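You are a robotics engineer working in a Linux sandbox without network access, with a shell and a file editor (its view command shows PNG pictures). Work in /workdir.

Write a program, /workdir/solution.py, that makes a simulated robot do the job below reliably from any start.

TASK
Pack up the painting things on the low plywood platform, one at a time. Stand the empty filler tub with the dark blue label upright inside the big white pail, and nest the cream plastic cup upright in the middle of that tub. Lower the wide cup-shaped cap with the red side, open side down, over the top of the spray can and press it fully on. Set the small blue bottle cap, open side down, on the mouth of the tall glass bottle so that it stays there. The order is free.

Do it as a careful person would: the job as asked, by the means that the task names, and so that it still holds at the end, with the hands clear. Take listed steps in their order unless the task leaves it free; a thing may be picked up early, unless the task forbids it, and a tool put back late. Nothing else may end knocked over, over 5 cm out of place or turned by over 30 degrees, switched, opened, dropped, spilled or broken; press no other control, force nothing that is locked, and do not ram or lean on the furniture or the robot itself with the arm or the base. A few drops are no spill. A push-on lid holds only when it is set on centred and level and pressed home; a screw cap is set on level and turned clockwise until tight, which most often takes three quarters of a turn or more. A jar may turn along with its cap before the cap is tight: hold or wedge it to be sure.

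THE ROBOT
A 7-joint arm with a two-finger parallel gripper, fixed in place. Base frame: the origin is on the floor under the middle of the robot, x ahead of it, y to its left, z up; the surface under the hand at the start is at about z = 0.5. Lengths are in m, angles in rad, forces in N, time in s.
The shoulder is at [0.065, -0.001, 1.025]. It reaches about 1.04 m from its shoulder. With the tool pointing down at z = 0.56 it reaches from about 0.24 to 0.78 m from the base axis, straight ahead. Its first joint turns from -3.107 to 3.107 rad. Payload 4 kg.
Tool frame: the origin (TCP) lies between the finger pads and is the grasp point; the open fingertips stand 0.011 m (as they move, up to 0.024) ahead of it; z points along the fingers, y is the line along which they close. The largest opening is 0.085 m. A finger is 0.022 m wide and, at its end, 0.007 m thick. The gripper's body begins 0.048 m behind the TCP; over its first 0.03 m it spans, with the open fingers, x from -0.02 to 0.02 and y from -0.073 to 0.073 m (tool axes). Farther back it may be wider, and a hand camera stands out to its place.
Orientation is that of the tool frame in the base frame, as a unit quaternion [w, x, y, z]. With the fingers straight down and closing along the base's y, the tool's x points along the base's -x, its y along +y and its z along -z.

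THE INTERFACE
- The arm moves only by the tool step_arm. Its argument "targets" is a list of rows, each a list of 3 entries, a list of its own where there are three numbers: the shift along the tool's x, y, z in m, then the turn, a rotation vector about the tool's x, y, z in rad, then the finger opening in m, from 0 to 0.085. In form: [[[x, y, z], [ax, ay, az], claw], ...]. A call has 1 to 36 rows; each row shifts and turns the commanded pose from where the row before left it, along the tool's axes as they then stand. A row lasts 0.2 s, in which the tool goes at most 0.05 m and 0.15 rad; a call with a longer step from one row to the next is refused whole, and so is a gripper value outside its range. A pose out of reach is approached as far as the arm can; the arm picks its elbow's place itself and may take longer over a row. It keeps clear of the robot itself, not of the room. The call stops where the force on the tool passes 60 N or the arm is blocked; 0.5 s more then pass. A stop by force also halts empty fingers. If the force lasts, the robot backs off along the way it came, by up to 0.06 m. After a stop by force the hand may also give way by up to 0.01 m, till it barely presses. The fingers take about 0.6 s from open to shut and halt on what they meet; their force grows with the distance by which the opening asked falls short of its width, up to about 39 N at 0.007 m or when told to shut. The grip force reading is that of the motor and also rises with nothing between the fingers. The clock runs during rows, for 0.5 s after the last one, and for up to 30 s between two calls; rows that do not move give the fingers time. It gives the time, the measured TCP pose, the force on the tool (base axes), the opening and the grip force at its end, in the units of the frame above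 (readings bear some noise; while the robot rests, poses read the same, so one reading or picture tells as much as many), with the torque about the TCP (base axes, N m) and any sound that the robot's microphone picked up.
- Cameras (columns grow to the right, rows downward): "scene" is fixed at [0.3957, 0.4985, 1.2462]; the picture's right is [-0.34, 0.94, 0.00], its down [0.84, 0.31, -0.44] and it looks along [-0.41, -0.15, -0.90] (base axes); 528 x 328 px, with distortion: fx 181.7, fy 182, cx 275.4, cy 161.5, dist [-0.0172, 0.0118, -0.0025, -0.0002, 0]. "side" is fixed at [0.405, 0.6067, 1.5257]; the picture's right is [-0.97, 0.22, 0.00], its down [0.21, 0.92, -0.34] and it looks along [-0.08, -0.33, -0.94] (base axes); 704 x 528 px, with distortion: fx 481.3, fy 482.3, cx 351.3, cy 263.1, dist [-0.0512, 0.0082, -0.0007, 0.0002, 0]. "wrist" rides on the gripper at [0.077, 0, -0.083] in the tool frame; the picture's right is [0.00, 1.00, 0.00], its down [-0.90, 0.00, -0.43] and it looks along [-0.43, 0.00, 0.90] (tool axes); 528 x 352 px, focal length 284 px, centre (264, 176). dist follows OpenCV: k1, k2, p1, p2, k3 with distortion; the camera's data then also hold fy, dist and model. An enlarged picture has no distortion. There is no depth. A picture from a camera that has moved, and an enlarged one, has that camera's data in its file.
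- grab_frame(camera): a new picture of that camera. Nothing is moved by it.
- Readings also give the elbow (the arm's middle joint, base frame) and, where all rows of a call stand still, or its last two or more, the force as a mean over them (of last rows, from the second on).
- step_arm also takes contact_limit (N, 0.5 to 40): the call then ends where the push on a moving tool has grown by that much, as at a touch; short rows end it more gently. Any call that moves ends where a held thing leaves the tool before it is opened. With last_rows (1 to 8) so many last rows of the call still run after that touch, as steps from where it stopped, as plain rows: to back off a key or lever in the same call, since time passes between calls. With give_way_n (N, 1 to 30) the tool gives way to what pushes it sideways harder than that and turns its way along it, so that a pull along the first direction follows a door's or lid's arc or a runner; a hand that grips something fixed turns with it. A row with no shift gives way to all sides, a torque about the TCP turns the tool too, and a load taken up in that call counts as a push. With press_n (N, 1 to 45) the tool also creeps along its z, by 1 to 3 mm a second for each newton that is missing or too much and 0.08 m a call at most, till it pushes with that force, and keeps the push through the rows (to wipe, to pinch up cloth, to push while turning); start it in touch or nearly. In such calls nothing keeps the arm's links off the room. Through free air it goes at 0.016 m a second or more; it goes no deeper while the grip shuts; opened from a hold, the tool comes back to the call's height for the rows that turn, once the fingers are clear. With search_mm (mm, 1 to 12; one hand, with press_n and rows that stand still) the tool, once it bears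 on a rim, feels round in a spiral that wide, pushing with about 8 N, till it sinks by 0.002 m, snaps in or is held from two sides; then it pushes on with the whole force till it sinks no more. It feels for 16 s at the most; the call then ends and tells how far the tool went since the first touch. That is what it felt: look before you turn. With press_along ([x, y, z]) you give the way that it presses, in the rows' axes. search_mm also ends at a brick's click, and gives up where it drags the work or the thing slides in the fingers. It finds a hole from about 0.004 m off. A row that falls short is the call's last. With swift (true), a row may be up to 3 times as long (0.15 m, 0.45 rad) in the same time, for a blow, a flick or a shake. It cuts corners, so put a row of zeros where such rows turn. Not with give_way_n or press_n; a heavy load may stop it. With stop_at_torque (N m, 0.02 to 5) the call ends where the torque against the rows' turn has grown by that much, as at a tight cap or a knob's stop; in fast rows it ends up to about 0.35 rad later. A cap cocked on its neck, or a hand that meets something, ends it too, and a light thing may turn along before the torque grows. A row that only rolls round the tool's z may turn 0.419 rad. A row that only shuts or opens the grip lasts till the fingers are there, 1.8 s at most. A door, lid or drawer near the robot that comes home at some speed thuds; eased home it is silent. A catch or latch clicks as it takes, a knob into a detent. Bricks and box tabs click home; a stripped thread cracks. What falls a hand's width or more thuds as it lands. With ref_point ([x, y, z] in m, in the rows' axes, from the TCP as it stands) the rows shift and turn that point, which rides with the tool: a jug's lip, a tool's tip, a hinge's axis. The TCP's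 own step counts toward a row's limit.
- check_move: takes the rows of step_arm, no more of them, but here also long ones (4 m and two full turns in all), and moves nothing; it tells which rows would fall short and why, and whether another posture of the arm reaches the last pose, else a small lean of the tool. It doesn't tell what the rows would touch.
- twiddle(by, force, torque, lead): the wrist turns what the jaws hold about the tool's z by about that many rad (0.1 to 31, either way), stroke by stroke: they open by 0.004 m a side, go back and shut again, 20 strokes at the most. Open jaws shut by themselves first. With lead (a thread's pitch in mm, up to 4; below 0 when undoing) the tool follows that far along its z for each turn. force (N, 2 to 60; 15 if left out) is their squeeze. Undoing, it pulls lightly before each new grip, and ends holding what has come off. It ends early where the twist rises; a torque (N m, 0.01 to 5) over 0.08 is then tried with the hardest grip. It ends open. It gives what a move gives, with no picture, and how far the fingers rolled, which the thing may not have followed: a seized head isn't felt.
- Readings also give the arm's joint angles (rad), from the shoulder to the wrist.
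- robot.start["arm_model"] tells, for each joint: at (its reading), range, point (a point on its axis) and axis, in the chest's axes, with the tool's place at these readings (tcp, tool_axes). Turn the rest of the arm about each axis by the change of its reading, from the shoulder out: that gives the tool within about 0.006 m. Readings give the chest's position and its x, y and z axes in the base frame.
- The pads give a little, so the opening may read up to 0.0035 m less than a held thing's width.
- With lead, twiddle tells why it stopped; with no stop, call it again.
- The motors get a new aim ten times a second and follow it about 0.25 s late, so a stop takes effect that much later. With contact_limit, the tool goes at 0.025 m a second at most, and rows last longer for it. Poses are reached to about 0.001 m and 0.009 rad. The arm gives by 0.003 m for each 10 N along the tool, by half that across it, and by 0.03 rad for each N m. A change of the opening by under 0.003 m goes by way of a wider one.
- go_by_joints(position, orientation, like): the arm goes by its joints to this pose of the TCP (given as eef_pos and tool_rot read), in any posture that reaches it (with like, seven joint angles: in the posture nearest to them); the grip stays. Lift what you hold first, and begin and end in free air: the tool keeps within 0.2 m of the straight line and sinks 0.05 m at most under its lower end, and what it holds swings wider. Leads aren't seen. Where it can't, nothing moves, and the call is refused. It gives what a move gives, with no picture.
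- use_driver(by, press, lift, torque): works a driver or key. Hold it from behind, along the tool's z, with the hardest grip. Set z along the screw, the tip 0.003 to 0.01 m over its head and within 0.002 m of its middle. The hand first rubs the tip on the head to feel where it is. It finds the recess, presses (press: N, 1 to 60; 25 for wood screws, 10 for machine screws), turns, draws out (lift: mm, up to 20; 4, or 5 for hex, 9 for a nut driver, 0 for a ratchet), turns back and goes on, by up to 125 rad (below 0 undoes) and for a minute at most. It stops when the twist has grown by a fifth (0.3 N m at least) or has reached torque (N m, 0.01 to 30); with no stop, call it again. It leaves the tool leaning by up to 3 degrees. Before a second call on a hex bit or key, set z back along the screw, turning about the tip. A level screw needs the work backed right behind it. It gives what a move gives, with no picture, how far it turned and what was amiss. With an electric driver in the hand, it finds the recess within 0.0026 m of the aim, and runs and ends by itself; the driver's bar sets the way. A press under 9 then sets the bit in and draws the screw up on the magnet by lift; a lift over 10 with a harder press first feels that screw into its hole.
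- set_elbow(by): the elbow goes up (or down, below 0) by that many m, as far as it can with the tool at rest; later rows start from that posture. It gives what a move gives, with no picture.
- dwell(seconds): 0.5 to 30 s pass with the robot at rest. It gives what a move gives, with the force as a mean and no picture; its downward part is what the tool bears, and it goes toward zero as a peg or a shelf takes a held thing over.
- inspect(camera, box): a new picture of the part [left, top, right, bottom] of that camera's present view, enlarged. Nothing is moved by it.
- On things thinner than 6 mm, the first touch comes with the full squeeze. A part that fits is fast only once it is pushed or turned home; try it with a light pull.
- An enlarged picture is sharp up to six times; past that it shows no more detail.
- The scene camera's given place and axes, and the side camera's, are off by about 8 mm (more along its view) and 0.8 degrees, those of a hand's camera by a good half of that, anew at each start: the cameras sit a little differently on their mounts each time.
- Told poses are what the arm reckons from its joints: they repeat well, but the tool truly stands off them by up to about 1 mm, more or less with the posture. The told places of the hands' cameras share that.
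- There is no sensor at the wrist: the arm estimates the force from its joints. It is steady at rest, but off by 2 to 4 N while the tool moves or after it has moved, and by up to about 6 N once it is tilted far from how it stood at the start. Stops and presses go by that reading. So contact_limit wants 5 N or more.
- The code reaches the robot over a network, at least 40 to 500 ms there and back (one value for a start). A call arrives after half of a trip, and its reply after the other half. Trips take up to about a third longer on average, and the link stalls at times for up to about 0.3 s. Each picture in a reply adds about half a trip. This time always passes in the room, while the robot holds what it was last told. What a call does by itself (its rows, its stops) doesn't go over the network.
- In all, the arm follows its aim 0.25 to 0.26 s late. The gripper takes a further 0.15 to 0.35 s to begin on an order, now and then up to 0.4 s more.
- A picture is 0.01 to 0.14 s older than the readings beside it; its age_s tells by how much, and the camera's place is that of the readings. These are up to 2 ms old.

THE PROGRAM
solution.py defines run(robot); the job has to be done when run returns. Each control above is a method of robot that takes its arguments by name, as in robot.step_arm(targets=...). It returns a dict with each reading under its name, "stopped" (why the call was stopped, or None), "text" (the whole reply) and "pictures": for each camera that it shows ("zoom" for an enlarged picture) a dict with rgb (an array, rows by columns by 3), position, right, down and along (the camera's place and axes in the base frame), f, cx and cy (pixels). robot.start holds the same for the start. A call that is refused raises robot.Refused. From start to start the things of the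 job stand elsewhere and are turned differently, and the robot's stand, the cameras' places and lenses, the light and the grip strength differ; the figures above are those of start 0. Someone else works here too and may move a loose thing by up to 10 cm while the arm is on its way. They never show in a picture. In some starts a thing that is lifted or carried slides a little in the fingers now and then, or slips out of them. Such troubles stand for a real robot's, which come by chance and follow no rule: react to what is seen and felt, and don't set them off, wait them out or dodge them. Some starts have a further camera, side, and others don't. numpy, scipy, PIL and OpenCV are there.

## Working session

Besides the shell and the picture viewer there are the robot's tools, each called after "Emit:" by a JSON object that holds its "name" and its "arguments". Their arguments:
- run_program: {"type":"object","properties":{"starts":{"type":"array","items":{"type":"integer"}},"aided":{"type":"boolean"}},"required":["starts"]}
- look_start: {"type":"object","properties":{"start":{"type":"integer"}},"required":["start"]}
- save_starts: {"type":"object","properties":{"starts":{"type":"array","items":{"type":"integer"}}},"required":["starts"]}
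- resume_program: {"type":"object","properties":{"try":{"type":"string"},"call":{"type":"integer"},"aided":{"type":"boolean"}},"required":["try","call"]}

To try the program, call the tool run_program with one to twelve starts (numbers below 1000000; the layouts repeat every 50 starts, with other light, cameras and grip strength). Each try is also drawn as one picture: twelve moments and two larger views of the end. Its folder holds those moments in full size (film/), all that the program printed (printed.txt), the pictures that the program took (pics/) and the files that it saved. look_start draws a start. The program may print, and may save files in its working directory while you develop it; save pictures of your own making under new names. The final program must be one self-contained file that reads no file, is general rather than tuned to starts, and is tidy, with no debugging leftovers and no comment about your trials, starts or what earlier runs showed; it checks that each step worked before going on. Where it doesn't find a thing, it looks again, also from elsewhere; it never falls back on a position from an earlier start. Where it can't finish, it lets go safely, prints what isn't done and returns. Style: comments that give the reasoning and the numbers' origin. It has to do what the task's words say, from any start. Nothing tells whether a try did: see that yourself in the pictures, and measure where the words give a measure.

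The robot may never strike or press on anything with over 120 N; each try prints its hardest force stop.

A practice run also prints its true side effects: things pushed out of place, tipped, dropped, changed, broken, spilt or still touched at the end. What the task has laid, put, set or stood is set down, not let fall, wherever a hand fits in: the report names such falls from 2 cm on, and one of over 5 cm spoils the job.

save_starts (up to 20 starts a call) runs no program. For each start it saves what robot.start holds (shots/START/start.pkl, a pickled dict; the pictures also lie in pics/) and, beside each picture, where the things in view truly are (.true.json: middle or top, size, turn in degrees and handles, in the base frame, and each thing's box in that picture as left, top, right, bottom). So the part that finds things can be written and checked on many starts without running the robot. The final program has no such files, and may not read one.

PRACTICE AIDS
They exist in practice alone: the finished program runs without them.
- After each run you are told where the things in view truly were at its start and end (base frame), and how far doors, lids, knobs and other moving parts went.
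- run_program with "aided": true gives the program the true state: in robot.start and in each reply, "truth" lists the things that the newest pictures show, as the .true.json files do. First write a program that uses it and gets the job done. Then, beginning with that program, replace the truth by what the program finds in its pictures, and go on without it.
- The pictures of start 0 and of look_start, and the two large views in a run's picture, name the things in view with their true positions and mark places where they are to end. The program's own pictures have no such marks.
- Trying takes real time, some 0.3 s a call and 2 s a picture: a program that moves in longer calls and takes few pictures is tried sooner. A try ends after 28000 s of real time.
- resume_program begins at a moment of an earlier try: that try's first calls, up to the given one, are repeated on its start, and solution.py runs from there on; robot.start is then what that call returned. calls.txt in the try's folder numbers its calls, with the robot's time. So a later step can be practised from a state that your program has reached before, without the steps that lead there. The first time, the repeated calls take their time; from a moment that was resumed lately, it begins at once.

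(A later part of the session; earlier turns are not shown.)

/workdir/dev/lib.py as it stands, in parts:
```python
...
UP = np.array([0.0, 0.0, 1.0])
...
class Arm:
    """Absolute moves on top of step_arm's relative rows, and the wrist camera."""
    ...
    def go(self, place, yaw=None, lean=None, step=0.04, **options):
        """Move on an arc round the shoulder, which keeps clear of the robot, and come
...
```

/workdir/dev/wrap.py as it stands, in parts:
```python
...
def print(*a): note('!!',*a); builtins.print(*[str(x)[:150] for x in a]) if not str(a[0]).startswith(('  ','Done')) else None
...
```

Emit:
{"name": "run_program", "arguments": {"starts": [2017,2018,2022,2023,2024,2026,2028,2029,2037,2038,2044,2047]}}

```text
start 2017: the program ran to its end; ended at 551 s after 229 calls; force stops 0; side effects: none; picture: runs/070_start2017/film.png
truly, at the start (base frame, m): screw cap middle [0.565, 0.255, 0.507], turned -45.0 degrees; glass bottle middle [0.369, 0.296, 0.627], turned 16.0 degrees; spray paint can middle [0.487, 0.185, 0.586], turned 80.0 degrees; empty filler tub middle [0.746, -0.04, 0.567], turned 108.0 degrees; white pot top [0.264, 0.503, 0.504], turned 16.0 degrees; plastic cup middle [0.631, 0.302, 0.542], turned -121.0 degrees
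truly, at the end (base frame, m): screw cap middle [0.369, 0.296, 0.751], turned -86.0 degrees; glass bottle middle [0.369, 0.296, 0.627], turned 16.0 degrees; spray paint can middle [0.487, 0.185, 0.586], turned 80.0 degrees; empty filler tub middle [0.264, 0.503, 0.571], turned 175.0 degrees; plastic cup middle [0.264, 0.505, 0.551], turned -82.0 degrees; spray can cap middle [0.487, 0.185, 0.669], turned -77.0 degrees
Done: tub to pail.
Done: cup to tub.
Done: bottle cap to glass bottle.
Done: spray can's cap to spray can.

start 2018: the program ran to its end; ended at 515 s after 264 calls; force stops 0; side effects: none; picture: runs/070_start2018/film.png
truly, at the start (base frame, m): screw cap middle [0.722, 0.169, 0.507], turned -45.0 degrees; glass bottle middle [0.618, 0.146, 0.627], turned 46.0 degrees; spray paint can middle [0.666, 0.068, 0.586], turned -61.0 degrees; empty filler tub middle [0.81, 0.009, 0.567], turned -152.0 degrees; white pot top [0.45, 0.262, 0.504], turned 136.0 degrees; plastic cup middle [0.78, 0.27, 0.542], turned -112.0 degrees
truly, at the end (base frame, m): screw cap middle [0.618, 0.146, 0.751], turned -91.0 degrees; glass bottle middle [0.618, 0.146, 0.627], turned 46.0 degrees; spray paint can middle [0.666, 0.068, 0.586], turned -61.0 degrees; empty filler tub middle [0.448, 0.263, 0.571], turned -122.0 degrees; white pot top [0.45, 0.262, 0.504], turned 136.0 degrees; plastic cup middle [0.45, 0.262, 0.552], turned -97.0 degrees; spray can cap middle [0.666, 0.068, 0.669], turned -94.0 degrees; white pail middle [0.45, 0.262, 0.6], turned 136.0 degrees
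Done: tub to pail.
Done: cup to tub.
Done: bottle cap to glass bottle.
Done: spray can's cap to spray can.

start 2022: the program ran to its end; ended at 418 s after 210 calls; force stops 0; side effects: none; picture: runs/070_start2022/film.png
truly, at the start (base frame, m): screw cap middle [0.435, 0.315, 0.507], turned -45.0 degrees; glass bottle middle [0.397, 0.481, 0.627], turned -14.0 degrees; spray paint can middle [0.517, 0.343, 0.586], turned -165.0 degrees; empty filler tub middle [0.376, 0.187, 0.567], turned 153.0 degrees; white pot top [0.189, 0.393, 0.504], turned 142.0 degrees; plastic cup middle [0.704, 0.157, 0.542], turned -149.0 degrees; white pail middle [0.189, 0.393, 0.6], turned 142.0 degrees
truly, at the end (base frame, m): screw cap middle [0.397, 0.481, 0.751], turned -52.0 degrees; glass bottle middle [0.397, 0.481, 0.627], turned -14.0 degrees; spray paint can middle [0.517, 0.343, 0.586], turned -165.0 degrees; empty filler tub middle [0.187, 0.384, 0.571], turned -167.0 degrees; white pot top [0.189, 0.393, 0.504], turned 142.0 degrees; plastic cup middle [0.187, 0.385, 0.552], turned -90.0 degrees; spray can cap middle [0.517, 0.343, 0.67], turned -76.0 degrees; white pail middle [0.189, 0.393, 0.6], turned 142.0 degrees
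Done: tub to pail.
Done: cup to tub.
Done: bottle cap to glass bottle.
Done: spray can's cap to spray can.

start 2023: the program ran to its end; ended at 532 s after 267 calls; force stops 0; side effects: none; picture: runs/070_start2023/film.png
truly, at the start (base frame, m): screw cap middle [0.68, 0.211, 0.507], turned -45.0 degrees; glass bottle middle [0.635, 0.379, 0.627], turned -170.0 degrees; spray paint can middle [0.495, 0.19, 0.586], turned -134.0 degrees; empty filler tub middle [0.791, 0.057, 0.567], turned 46.0 degrees; white pot top [0.438, 0.349, 0.504], turned 1.0 degrees; plastic cup middle [0.839, 0.187, 0.542], turned 13.0 degrees
truly, at the end (base frame, m): screw cap middle [0.635, 0.379, 0.751], turned -31.0 degrees; glass bottle middle [0.635, 0.379, 0.627], turned -170.0 degrees; spray paint can middle [0.495, 0.19, 0.586], turned -134.0 degrees; empty filler tub middle [0.44, 0.353, 0.571], turned 96.0 degrees; white pot top [0.438, 0.349, 0.504], turned 1.0 degrees; plastic cup middle [0.441, 0.353, 0.552], turned 44.0 degrees; spray can cap middle [0.495, 0.19, 0.669], turned -112.0 degrees; white pail middle [0.438, 0.349, 0.6], turned 1.0 degrees
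Setback with the cup: the cup is not where it was.
Done: tub to pail.
Done: cup to tub.
Done: bottle cap to glass bottle.
Done: spray can's cap to spray can.

start 2024: the program ran to its end; ended at 631 s after 266 calls; force stops 0; side effects: none; picture: runs/070_start2024/film.png
truly, at the start (base frame, m): screw cap middle [0.52, 0.3, 0.507], turned -45.0 degrees; glass bottle middle [0.469, 0.468, 0.627], turned 28.0 degrees; spray paint can middle [0.367, 0.287, 0.586], turned 15.0 degrees; empty filler tub middle [0.73, 0.205, 0.567], turned -140.0 degrees; white pot top [0.266, 0.412, 0.504], turned 26.0 degrees; plastic cup middle [0.605, 0.33, 0.542], turned -169.0 degrees
truly, at the end (base frame, m): screw cap middle [0.469, 0.468, 0.751], turned -26.0 degrees; glass bottle middle [0.469, 0.468, 0.627], turned 28.0 degrees; spray paint can middle [0.367, 0.287, 0.586], turned 15.0 degrees; empty filler tub middle [0.264, 0.413, 0.571], turned -87.0 degrees; white pot top [0.266, 0.412, 0.504], turned 26.0 degrees; plastic cup middle [0.265, 0.414, 0.552], turned -138.0 degrees; spray can cap middle [0.367, 0.287, 0.669], turned -16.0 degrees; white pail middle [0.266, 0.412, 0.6], turned 26.0 degrees
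Setback with the tub: the tub is not where it was.
Done: tub to pail.
Done: cup to tub.
Done: bottle cap to glass bottle.
Done: spray can's cap to spray can.

start 2026: the program ran to its end; ended at 467 s after 230 calls; force stops 0; side effects: none; picture: runs/070_start2026/film.png
truly, at the start (base frame, m): screw cap middle [0.571, 0.178, 0.507], turned -45.0 degrees; glass bottle middle [0.547, 0.367, 0.627], turned 19.0 degrees; spray paint can middle [0.484, 0.223, 0.586], turned -86.0 degrees; empty filler tub middle [0.803, 0.051, 0.567], turned -70.0 degrees; white pot top [0.23, 0.403, 0.504], turned 46.0 degrees; plastic cup middle [0.72, 0.151, 0.542], turned -108.0 degrees
truly, at the end (base frame, m): screw cap middle [0.547, 0.367, 0.751], turned -43.0 degrees; glass bottle middle [0.547, 0.367, 0.627], turned 19.0 degrees; spray paint can middle [0.484, 0.223, 0.586], turned -86.0 degrees; empty filler tub middle [0.232, 0.404, 0.571], turned -3.0 degrees; white pot top [0.23, 0.403, 0.504], turned 46.0 degrees; plastic cup middle [0.234, 0.405, 0.552], turned -54.0 degrees; spray can cap middle [0.484, 0.223, 0.669], turned -68.0 degrees; white pail middle [0.23, 0.403, 0.6], turned 46.0 degrees
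Done: tub to pail.
Done: cup to tub.
Done: bottle cap to glass bottle.
Done: spray can's cap to spray can.

start 2028: the program ran to its end; ended at 404 s after 217 calls; force stops 0; side effects: none; picture: runs/070_start2028/film.png
truly, at the start (base frame, m): screw cap middle [0.518, 0.302, 0.507], turned -45.0 degrees; glass bottle middle [0.452, 0.403, 0.627], turned 51.0 degrees; spray paint can middle [0.587, 0.344, 0.586], turned -114.0 degrees; empty filler tub middle [0.667, 0.104, 0.567], turned 107.0 degrees; white pot top [0.251, 0.425, 0.504], turned 107.0 degrees; plastic cup middle [0.501, 0.129, 0.542], turned -31.0 degrees; white pail middle [0.251, 0.425, 0.6], turned 107.0 degrees
truly, at the end (base frame, m): screw cap middle [0.452, 0.403, 0.751], turned -90.0 degrees; glass bottle middle [0.452, 0.403, 0.627], turned 51.0 degrees; spray paint can middle [0.587, 0.344, 0.586], turned -114.0 degrees; empty filler tub middle [0.251, 0.424, 0.571], turned 171.0 degrees; plastic cup middle [0.251, 0.425, 0.552], turned 17.0 degrees; spray can cap middle [0.587, 0.344, 0.669], turned -71.0 degrees; white pail middle [0.251, 0.425, 0.6], turned 107.0 degrees
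Done: tub to pail.
Done: cup to tub.
Done: bottle cap to glass bottle.
Done: spray can's cap to spray can.

start 2029: the program ran to its end; ended at 413 s after 213 calls; force stops 0; side effects: none; picture: runs/070_start2029/film.png
truly, at the start (base frame, m): screw cap middle [0.47, 0.202, 0.507], turned -45.0 degrees; glass bottle middle [0.466, 0.291, 0.627], turned -140.0 degrees; spray paint can middle [0.271, 0.32, 0.586], turned 88.0 degrees; empty filler tub middle [0.518, 0.111, 0.567], turned -164.0 degrees; white pot top [0.115, 0.507, 0.504], turned 41.0 degrees; plastic cup middle [0.58, 0.252, 0.542], turned -11.0 degrees; spray can cap middle [0.343, 0.485, 0.525], turned -45.0 degrees
truly, at the end (base frame, m): screw cap middle [0.466, 0.291, 0.751], turned 33.0 degrees; glass bottle middle [0.466, 0.291, 0.627], turned -140.0 degrees; spray paint can middle [0.271, 0.32, 0.586], turned 88.0 degrees; empty filler tub middle [0.116, 0.509, 0.571], turned -80.0 degrees; white pot top [0.115, 0.507, 0.504], turned 41.0 degrees; plastic cup middle [0.117, 0.509, 0.552], turned 48.0 degrees; spray can cap middle [0.271, 0.32, 0.669], turned -47.0 degrees; white pail middle [0.115, 0.507, 0.6], turned 41.0 degrees
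Done: tub to pail.
Done: cup to tub.
Done: bottle cap to glass bottle.
Done: spray can's cap to spray can.

start 2037: the program ran to its end; ended at 555 s after 269 calls; force stops 0; side effects: none; picture: runs/070_start2037/film.png
truly, at the start (base frame, m): screw cap middle [0.726, 0.094, 0.507], turned -45.0 degrees; glass bottle middle [0.832, 0.164, 0.627], turned 22.0 degrees; spray paint can middle [0.684, 0.016, 0.586], turned -119.0 degrees; empty filler tub middle [0.793, -0.119, 0.567], turned -17.0 degrees; white pot top [0.319, 0.398, 0.504], turned -116.0 degrees; plastic cup middle [0.864, 0.01, 0.542], turned -140.0 degrees; white pail middle [0.319, 0.398, 0.6], turned -116.0 degrees
truly, at the end (base frame, m): screw cap middle [0.832, 0.164, 0.751], turned 39.0 degrees; glass bottle middle [0.832, 0.164, 0.627], turned 22.0 degrees; spray paint can middle [0.685, 0.017, 0.586], turned -119.0 degrees; empty filler tub middle [0.318, 0.395, 0.571], turned 45.0 degrees; white pot top [0.319, 0.398, 0.504], turned -116.0 degrees; plastic cup middle [0.318, 0.394, 0.553], turned -84.0 degrees; spray can cap middle [0.685, 0.017, 0.669], turned -79.0 degrees
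Setback with the tub: the tub is not where it was.
Done: tub to pail.
Done: cup to tub.
Done: bottle cap to glass bottle.
Done: spray can's cap to spray can.

start 2038: the program ran to its end; ended at 492 s after 260 calls; force stops 0; side effects: none; picture: runs/070_start2038/film.png
truly, at the start (base frame, m): screw cap middle [0.496, 0.395, 0.507], turned -45.0 degrees; glass bottle middle [0.448, 0.627, 0.627], turned -14.0 degrees; spray paint can middle [0.305, 0.419, 0.586], turned 119.0 degrees; empty filler tub middle [0.606, 0.482, 0.567], turned 72.0 degrees; white pot top [0.244, 0.581, 0.504], turned 155.0 degrees; plastic cup middle [0.65, 0.169, 0.542], turned 9.0 degrees; white pail middle [0.244, 0.581, 0.6], turned 155.0 degrees
truly, at the end (base frame, m): screw cap middle [0.448, 0.627, 0.751], turned -28.0 degrees; glass bottle middle [0.448, 0.627, 0.627], turned -14.0 degrees; spray paint can middle [0.305, 0.419, 0.586], turned 120.0 degrees; empty filler tub middle [0.216, 0.578, 0.571], turned 113.0 degrees; white pot top [0.215, 0.577, 0.504], turned 153.0 degrees; plastic cup middle [0.216, 0.577, 0.552], turned 61.0 degrees; spray can cap middle [0.305, 0.419, 0.669], turned -4.0 degrees; white pail middle [0.215, 0.577, 0.6], turned 153.0 degrees
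Setback with the cup: the cup is not where it was.
Done: tub to pail.
Done: cup to tub.
Done: bottle cap to glass bottle.
Done: spray can's cap to spray can.

start 2044: the program ran to its end; ended at 528 s after 273 calls; force stops 0; side effects: none; picture: runs/070_start2044/film.png
truly, at the start (base frame, m): screw cap middle [0.718, 0.102, 0.507], turned -45.0 degrees; glass bottle middle [0.676, 0.161, 0.627], turned 41.0 degrees; spray paint can middle [0.605, 0.055, 0.586], turned -13.0 degrees; empty filler tub middle [0.77, 0.017, 0.567], turned -67.0 degrees; white pot top [0.3, 0.381, 0.504], turned -2.0 degrees; plastic cup middle [0.87, 0.141, 0.542], turned 122.0 degrees; white pail middle [0.3, 0.381, 0.6], turned -2.0 degrees
truly, at the end (base frame, m): screw cap middle [0.676, 0.162, 0.751], turned -39.0 degrees; glass bottle middle [0.676, 0.162, 0.627], turned 41.0 degrees; spray paint can middle [0.605, 0.055, 0.586], turned -12.0 degrees; empty filler tub middle [0.299, 0.377, 0.571], turned -11.0 degrees; white pot top [0.3, 0.381, 0.504], turned -2.0 degrees; plastic cup middle [0.298, 0.377, 0.552], turned 169.0 degrees; spray can cap middle [0.605, 0.055, 0.669], turned -75.0 degrees
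Done: tub to pail.
Done: cup to tub.
Done: bottle cap to glass bottle.
Done: spray can's cap to spray can.

start 2047: the program ran to its end; ended at 485 s after 233 calls; force stops 0; side effects: none; picture: runs/070_start2047/film.png
truly, at the start (base frame, m): screw cap middle [0.716, 0.176, 0.507], turned -45.0 degrees; glass bottle middle [0.839, 0.218, 0.627], turned -126.0 degrees; spray paint can middle [0.603, 0.339, 0.586], turned -41.0 degrees; empty filler tub middle [0.573, 0.13, 0.567], turned 92.0 degrees; white pot top [0.433, 0.531, 0.504], turned 101.0 degrees; plastic cup middle [0.904, 0.074, 0.542], turned 0.0 degrees
truly, at the end (base frame, m): screw cap middle [0.839, 0.218, 0.751], turned -44.0 degrees; glass bottle middle [0.839, 0.218, 0.627], turned -126.0 degrees; spray paint can middle [0.603, 0.339, 0.586], turned -41.0 degrees; empty filler tub middle [0.435, 0.533, 0.571], turned 130.0 degrees; white pot top [0.433, 0.531, 0.504], turned 101.0 degrees; plastic cup middle [0.436, 0.534, 0.551], turned 52.0 degrees; spray can cap middle [0.603, 0.339, 0.669], turned 25.0 degrees; white pail middle [0.433, 0.531, 0.6], turned 101.0 degrees
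Done: tub to pail.
Done: cup to tub.
Done: bottle cap to glass bottle.
Done: spray can's cap to spray can.
```

View /workdir/runs/069_start2016/film.png

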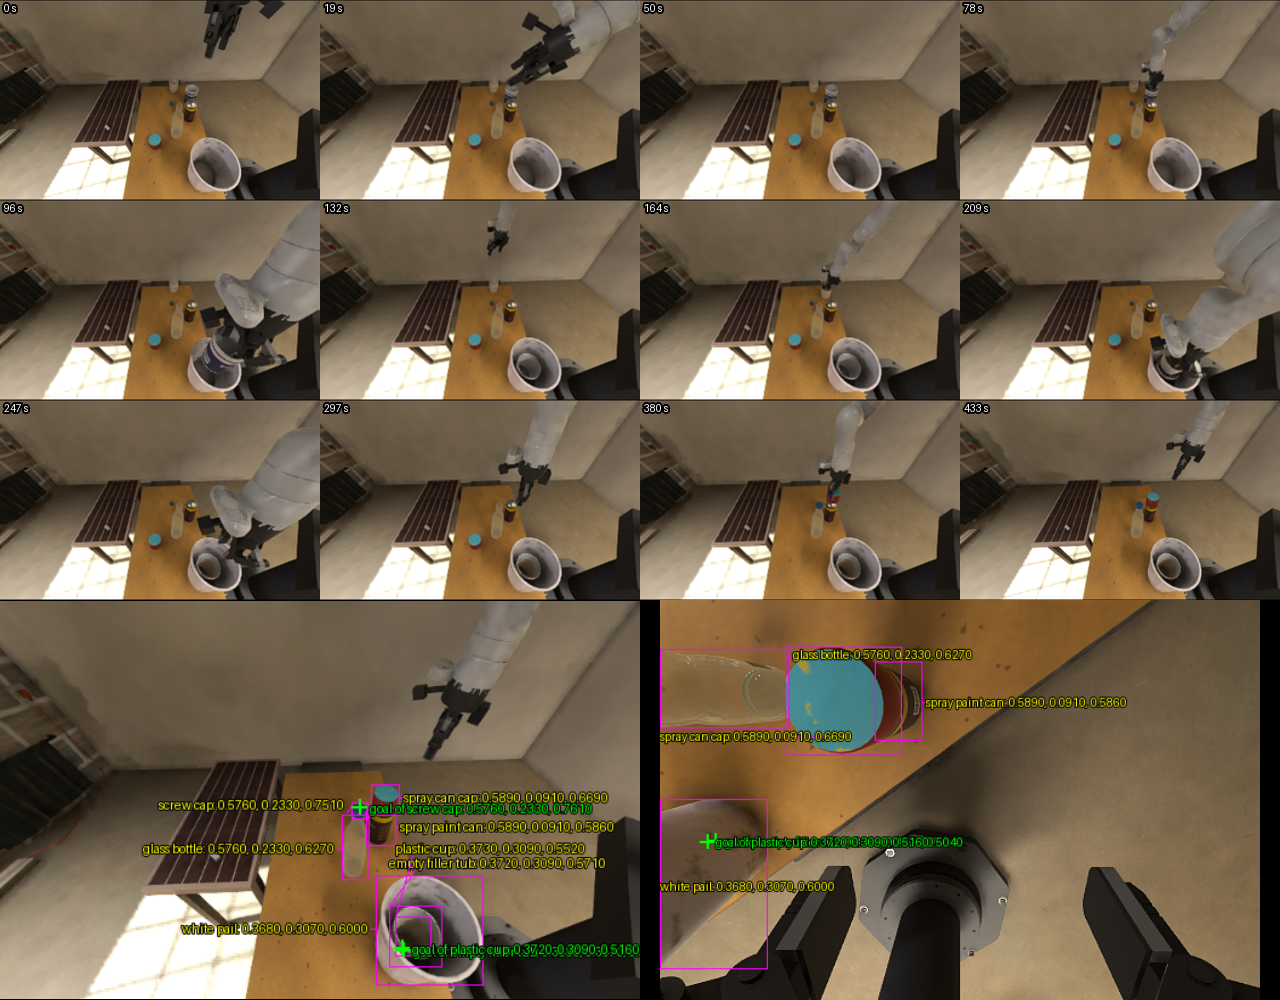

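```bash
cd /workdir && tail -36 runs/070_start2022/calls.txt | awk '{printf "%s %s %s; ",$1,$2,substr($4,1,4)}'
```

```text
175 355.6 step; 176 355.8 insp; 177 362.7 step; 178 362.9 insp; 179 365.9 step; 180 366.0 insp; 181 368.6 step; 182 370.5 step; 183 372.7 step; 184 374.6 step; 185 376.5 step; 186 376.6 insp; 187 379.1 step; 188 380.6 step; 189 385.2 step; 190 385.4 insp; 191 387.7 step; 192 389.1 step; 193 392.4 step; 194 393.9 step; 195 395.4 step; 196 396.8 step; 197 398.3 step; 198 400.6 step; 199 403.0 step; 200 404.7 step; 201 408.2 step; 202 408.4 insp; 203 408.8 insp; 204 410.4 step; 205 410.6 insp; 206 411.0 insp; 207 414.0 step; 208 414.1 insp; 209 417.3 step; 210 417.4 insp; 
```

```bash
cd /workdir && cat > /tmp/probe.py <<'E'


def run(robot):
    class Spy:
        start=robot.start; Refused=robot.Refused
        def __getattr__(s,n):
            def f(**k):
                d=getattr(robot,n)(**k)
                if n=='step_arm': print(d['eef_pos'][2],d['wrist_force'][2],'snap' in d['text'],bool(d['stopped']),end='; ')
                return d
            return f
    arm=Arm(Spy()); arm.opening=0.02; resting=arm.reply['wrist_force'][2]
    print(arm.place,resting,'snap' in arm.heard)
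    for _ in range(12):
        if arm.reply['wrist_force'][2]-resting>28: break
        arm.go(arm.place-0.002*UP)
    arm.go(arm.place+0.04*UP,step=0.01)
E
cat dev/lib.py /tmp/probe.py > solution.py
```

```text
(no output)
```

Emit:
{"name": "resume_program", "arguments": {"try": "070_start2022", "call": 193}}

```text
start 2022: the program ran to its end; ended at 408 s after 11 calls; force stops 0; side effects: none; picture: runs/071_start2022/film.png
truly, at the start (base frame, m): screw cap middle [0.435, 0.315, 0.507], turned -45.0 degrees; glass bottle middle [0.397, 0.481, 0.627], turned -14.0 degrees; spray paint can middle [0.517, 0.343, 0.586], turned -165.0 degrees; empty filler tub middle [0.376, 0.187, 0.567], turned 153.0 degrees; white pot top [0.189, 0.393, 0.504], turned 142.0 degrees; plastic cup middle [0.704, 0.157, 0.542], turned -149.0 degrees; white pail middle [0.189, 0.393, 0.6], turned 142.0 degrees
truly, at the end (base frame, m): screw cap middle [0.397, 0.481, 0.751], turned -52.0 degrees; glass bottle middle [0.397, 0.481, 0.627], turned -14.0 degrees; spray paint can middle [0.517, 0.344, 0.586], turned -165.0 degrees; empty filler tub middle [0.187, 0.384, 0.571], turned -167.0 degrees; white pot top [0.189, 0.393, 0.504], turned 142.0 degrees; plastic cup middle [0.187, 0.385, 0.552], turned -90.0 degrees; spray can cap middle [0.518, 0.344, 0.67], turned -76.0 degrees; white pail middle [0.189, 0.393, 0.6], turned 142.0 degrees; chalk block middle [0.837, 0.481, 0.506], turned 5.0 degrees
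[0.5178 0.3434 0.7189] 4.7 True
0.7188 7.6 False False; 0.7189 11.7 False False; 0.7192 14.6 False False; 0.7192 17.7 False False; 0.7193 21.3 False False; 0.7193 23.8 False False; 0.7193 26.6 False False; 0.7193 30.2 False False; 0.7192 33.3 False False; 0.7392 -0.1 False False;
```

```bash
cd /workdir && cp dev/solution_069.py solution.py && cmp solution.py runs/070_start2022/solution.py && echo restored
```

```text
restored
```

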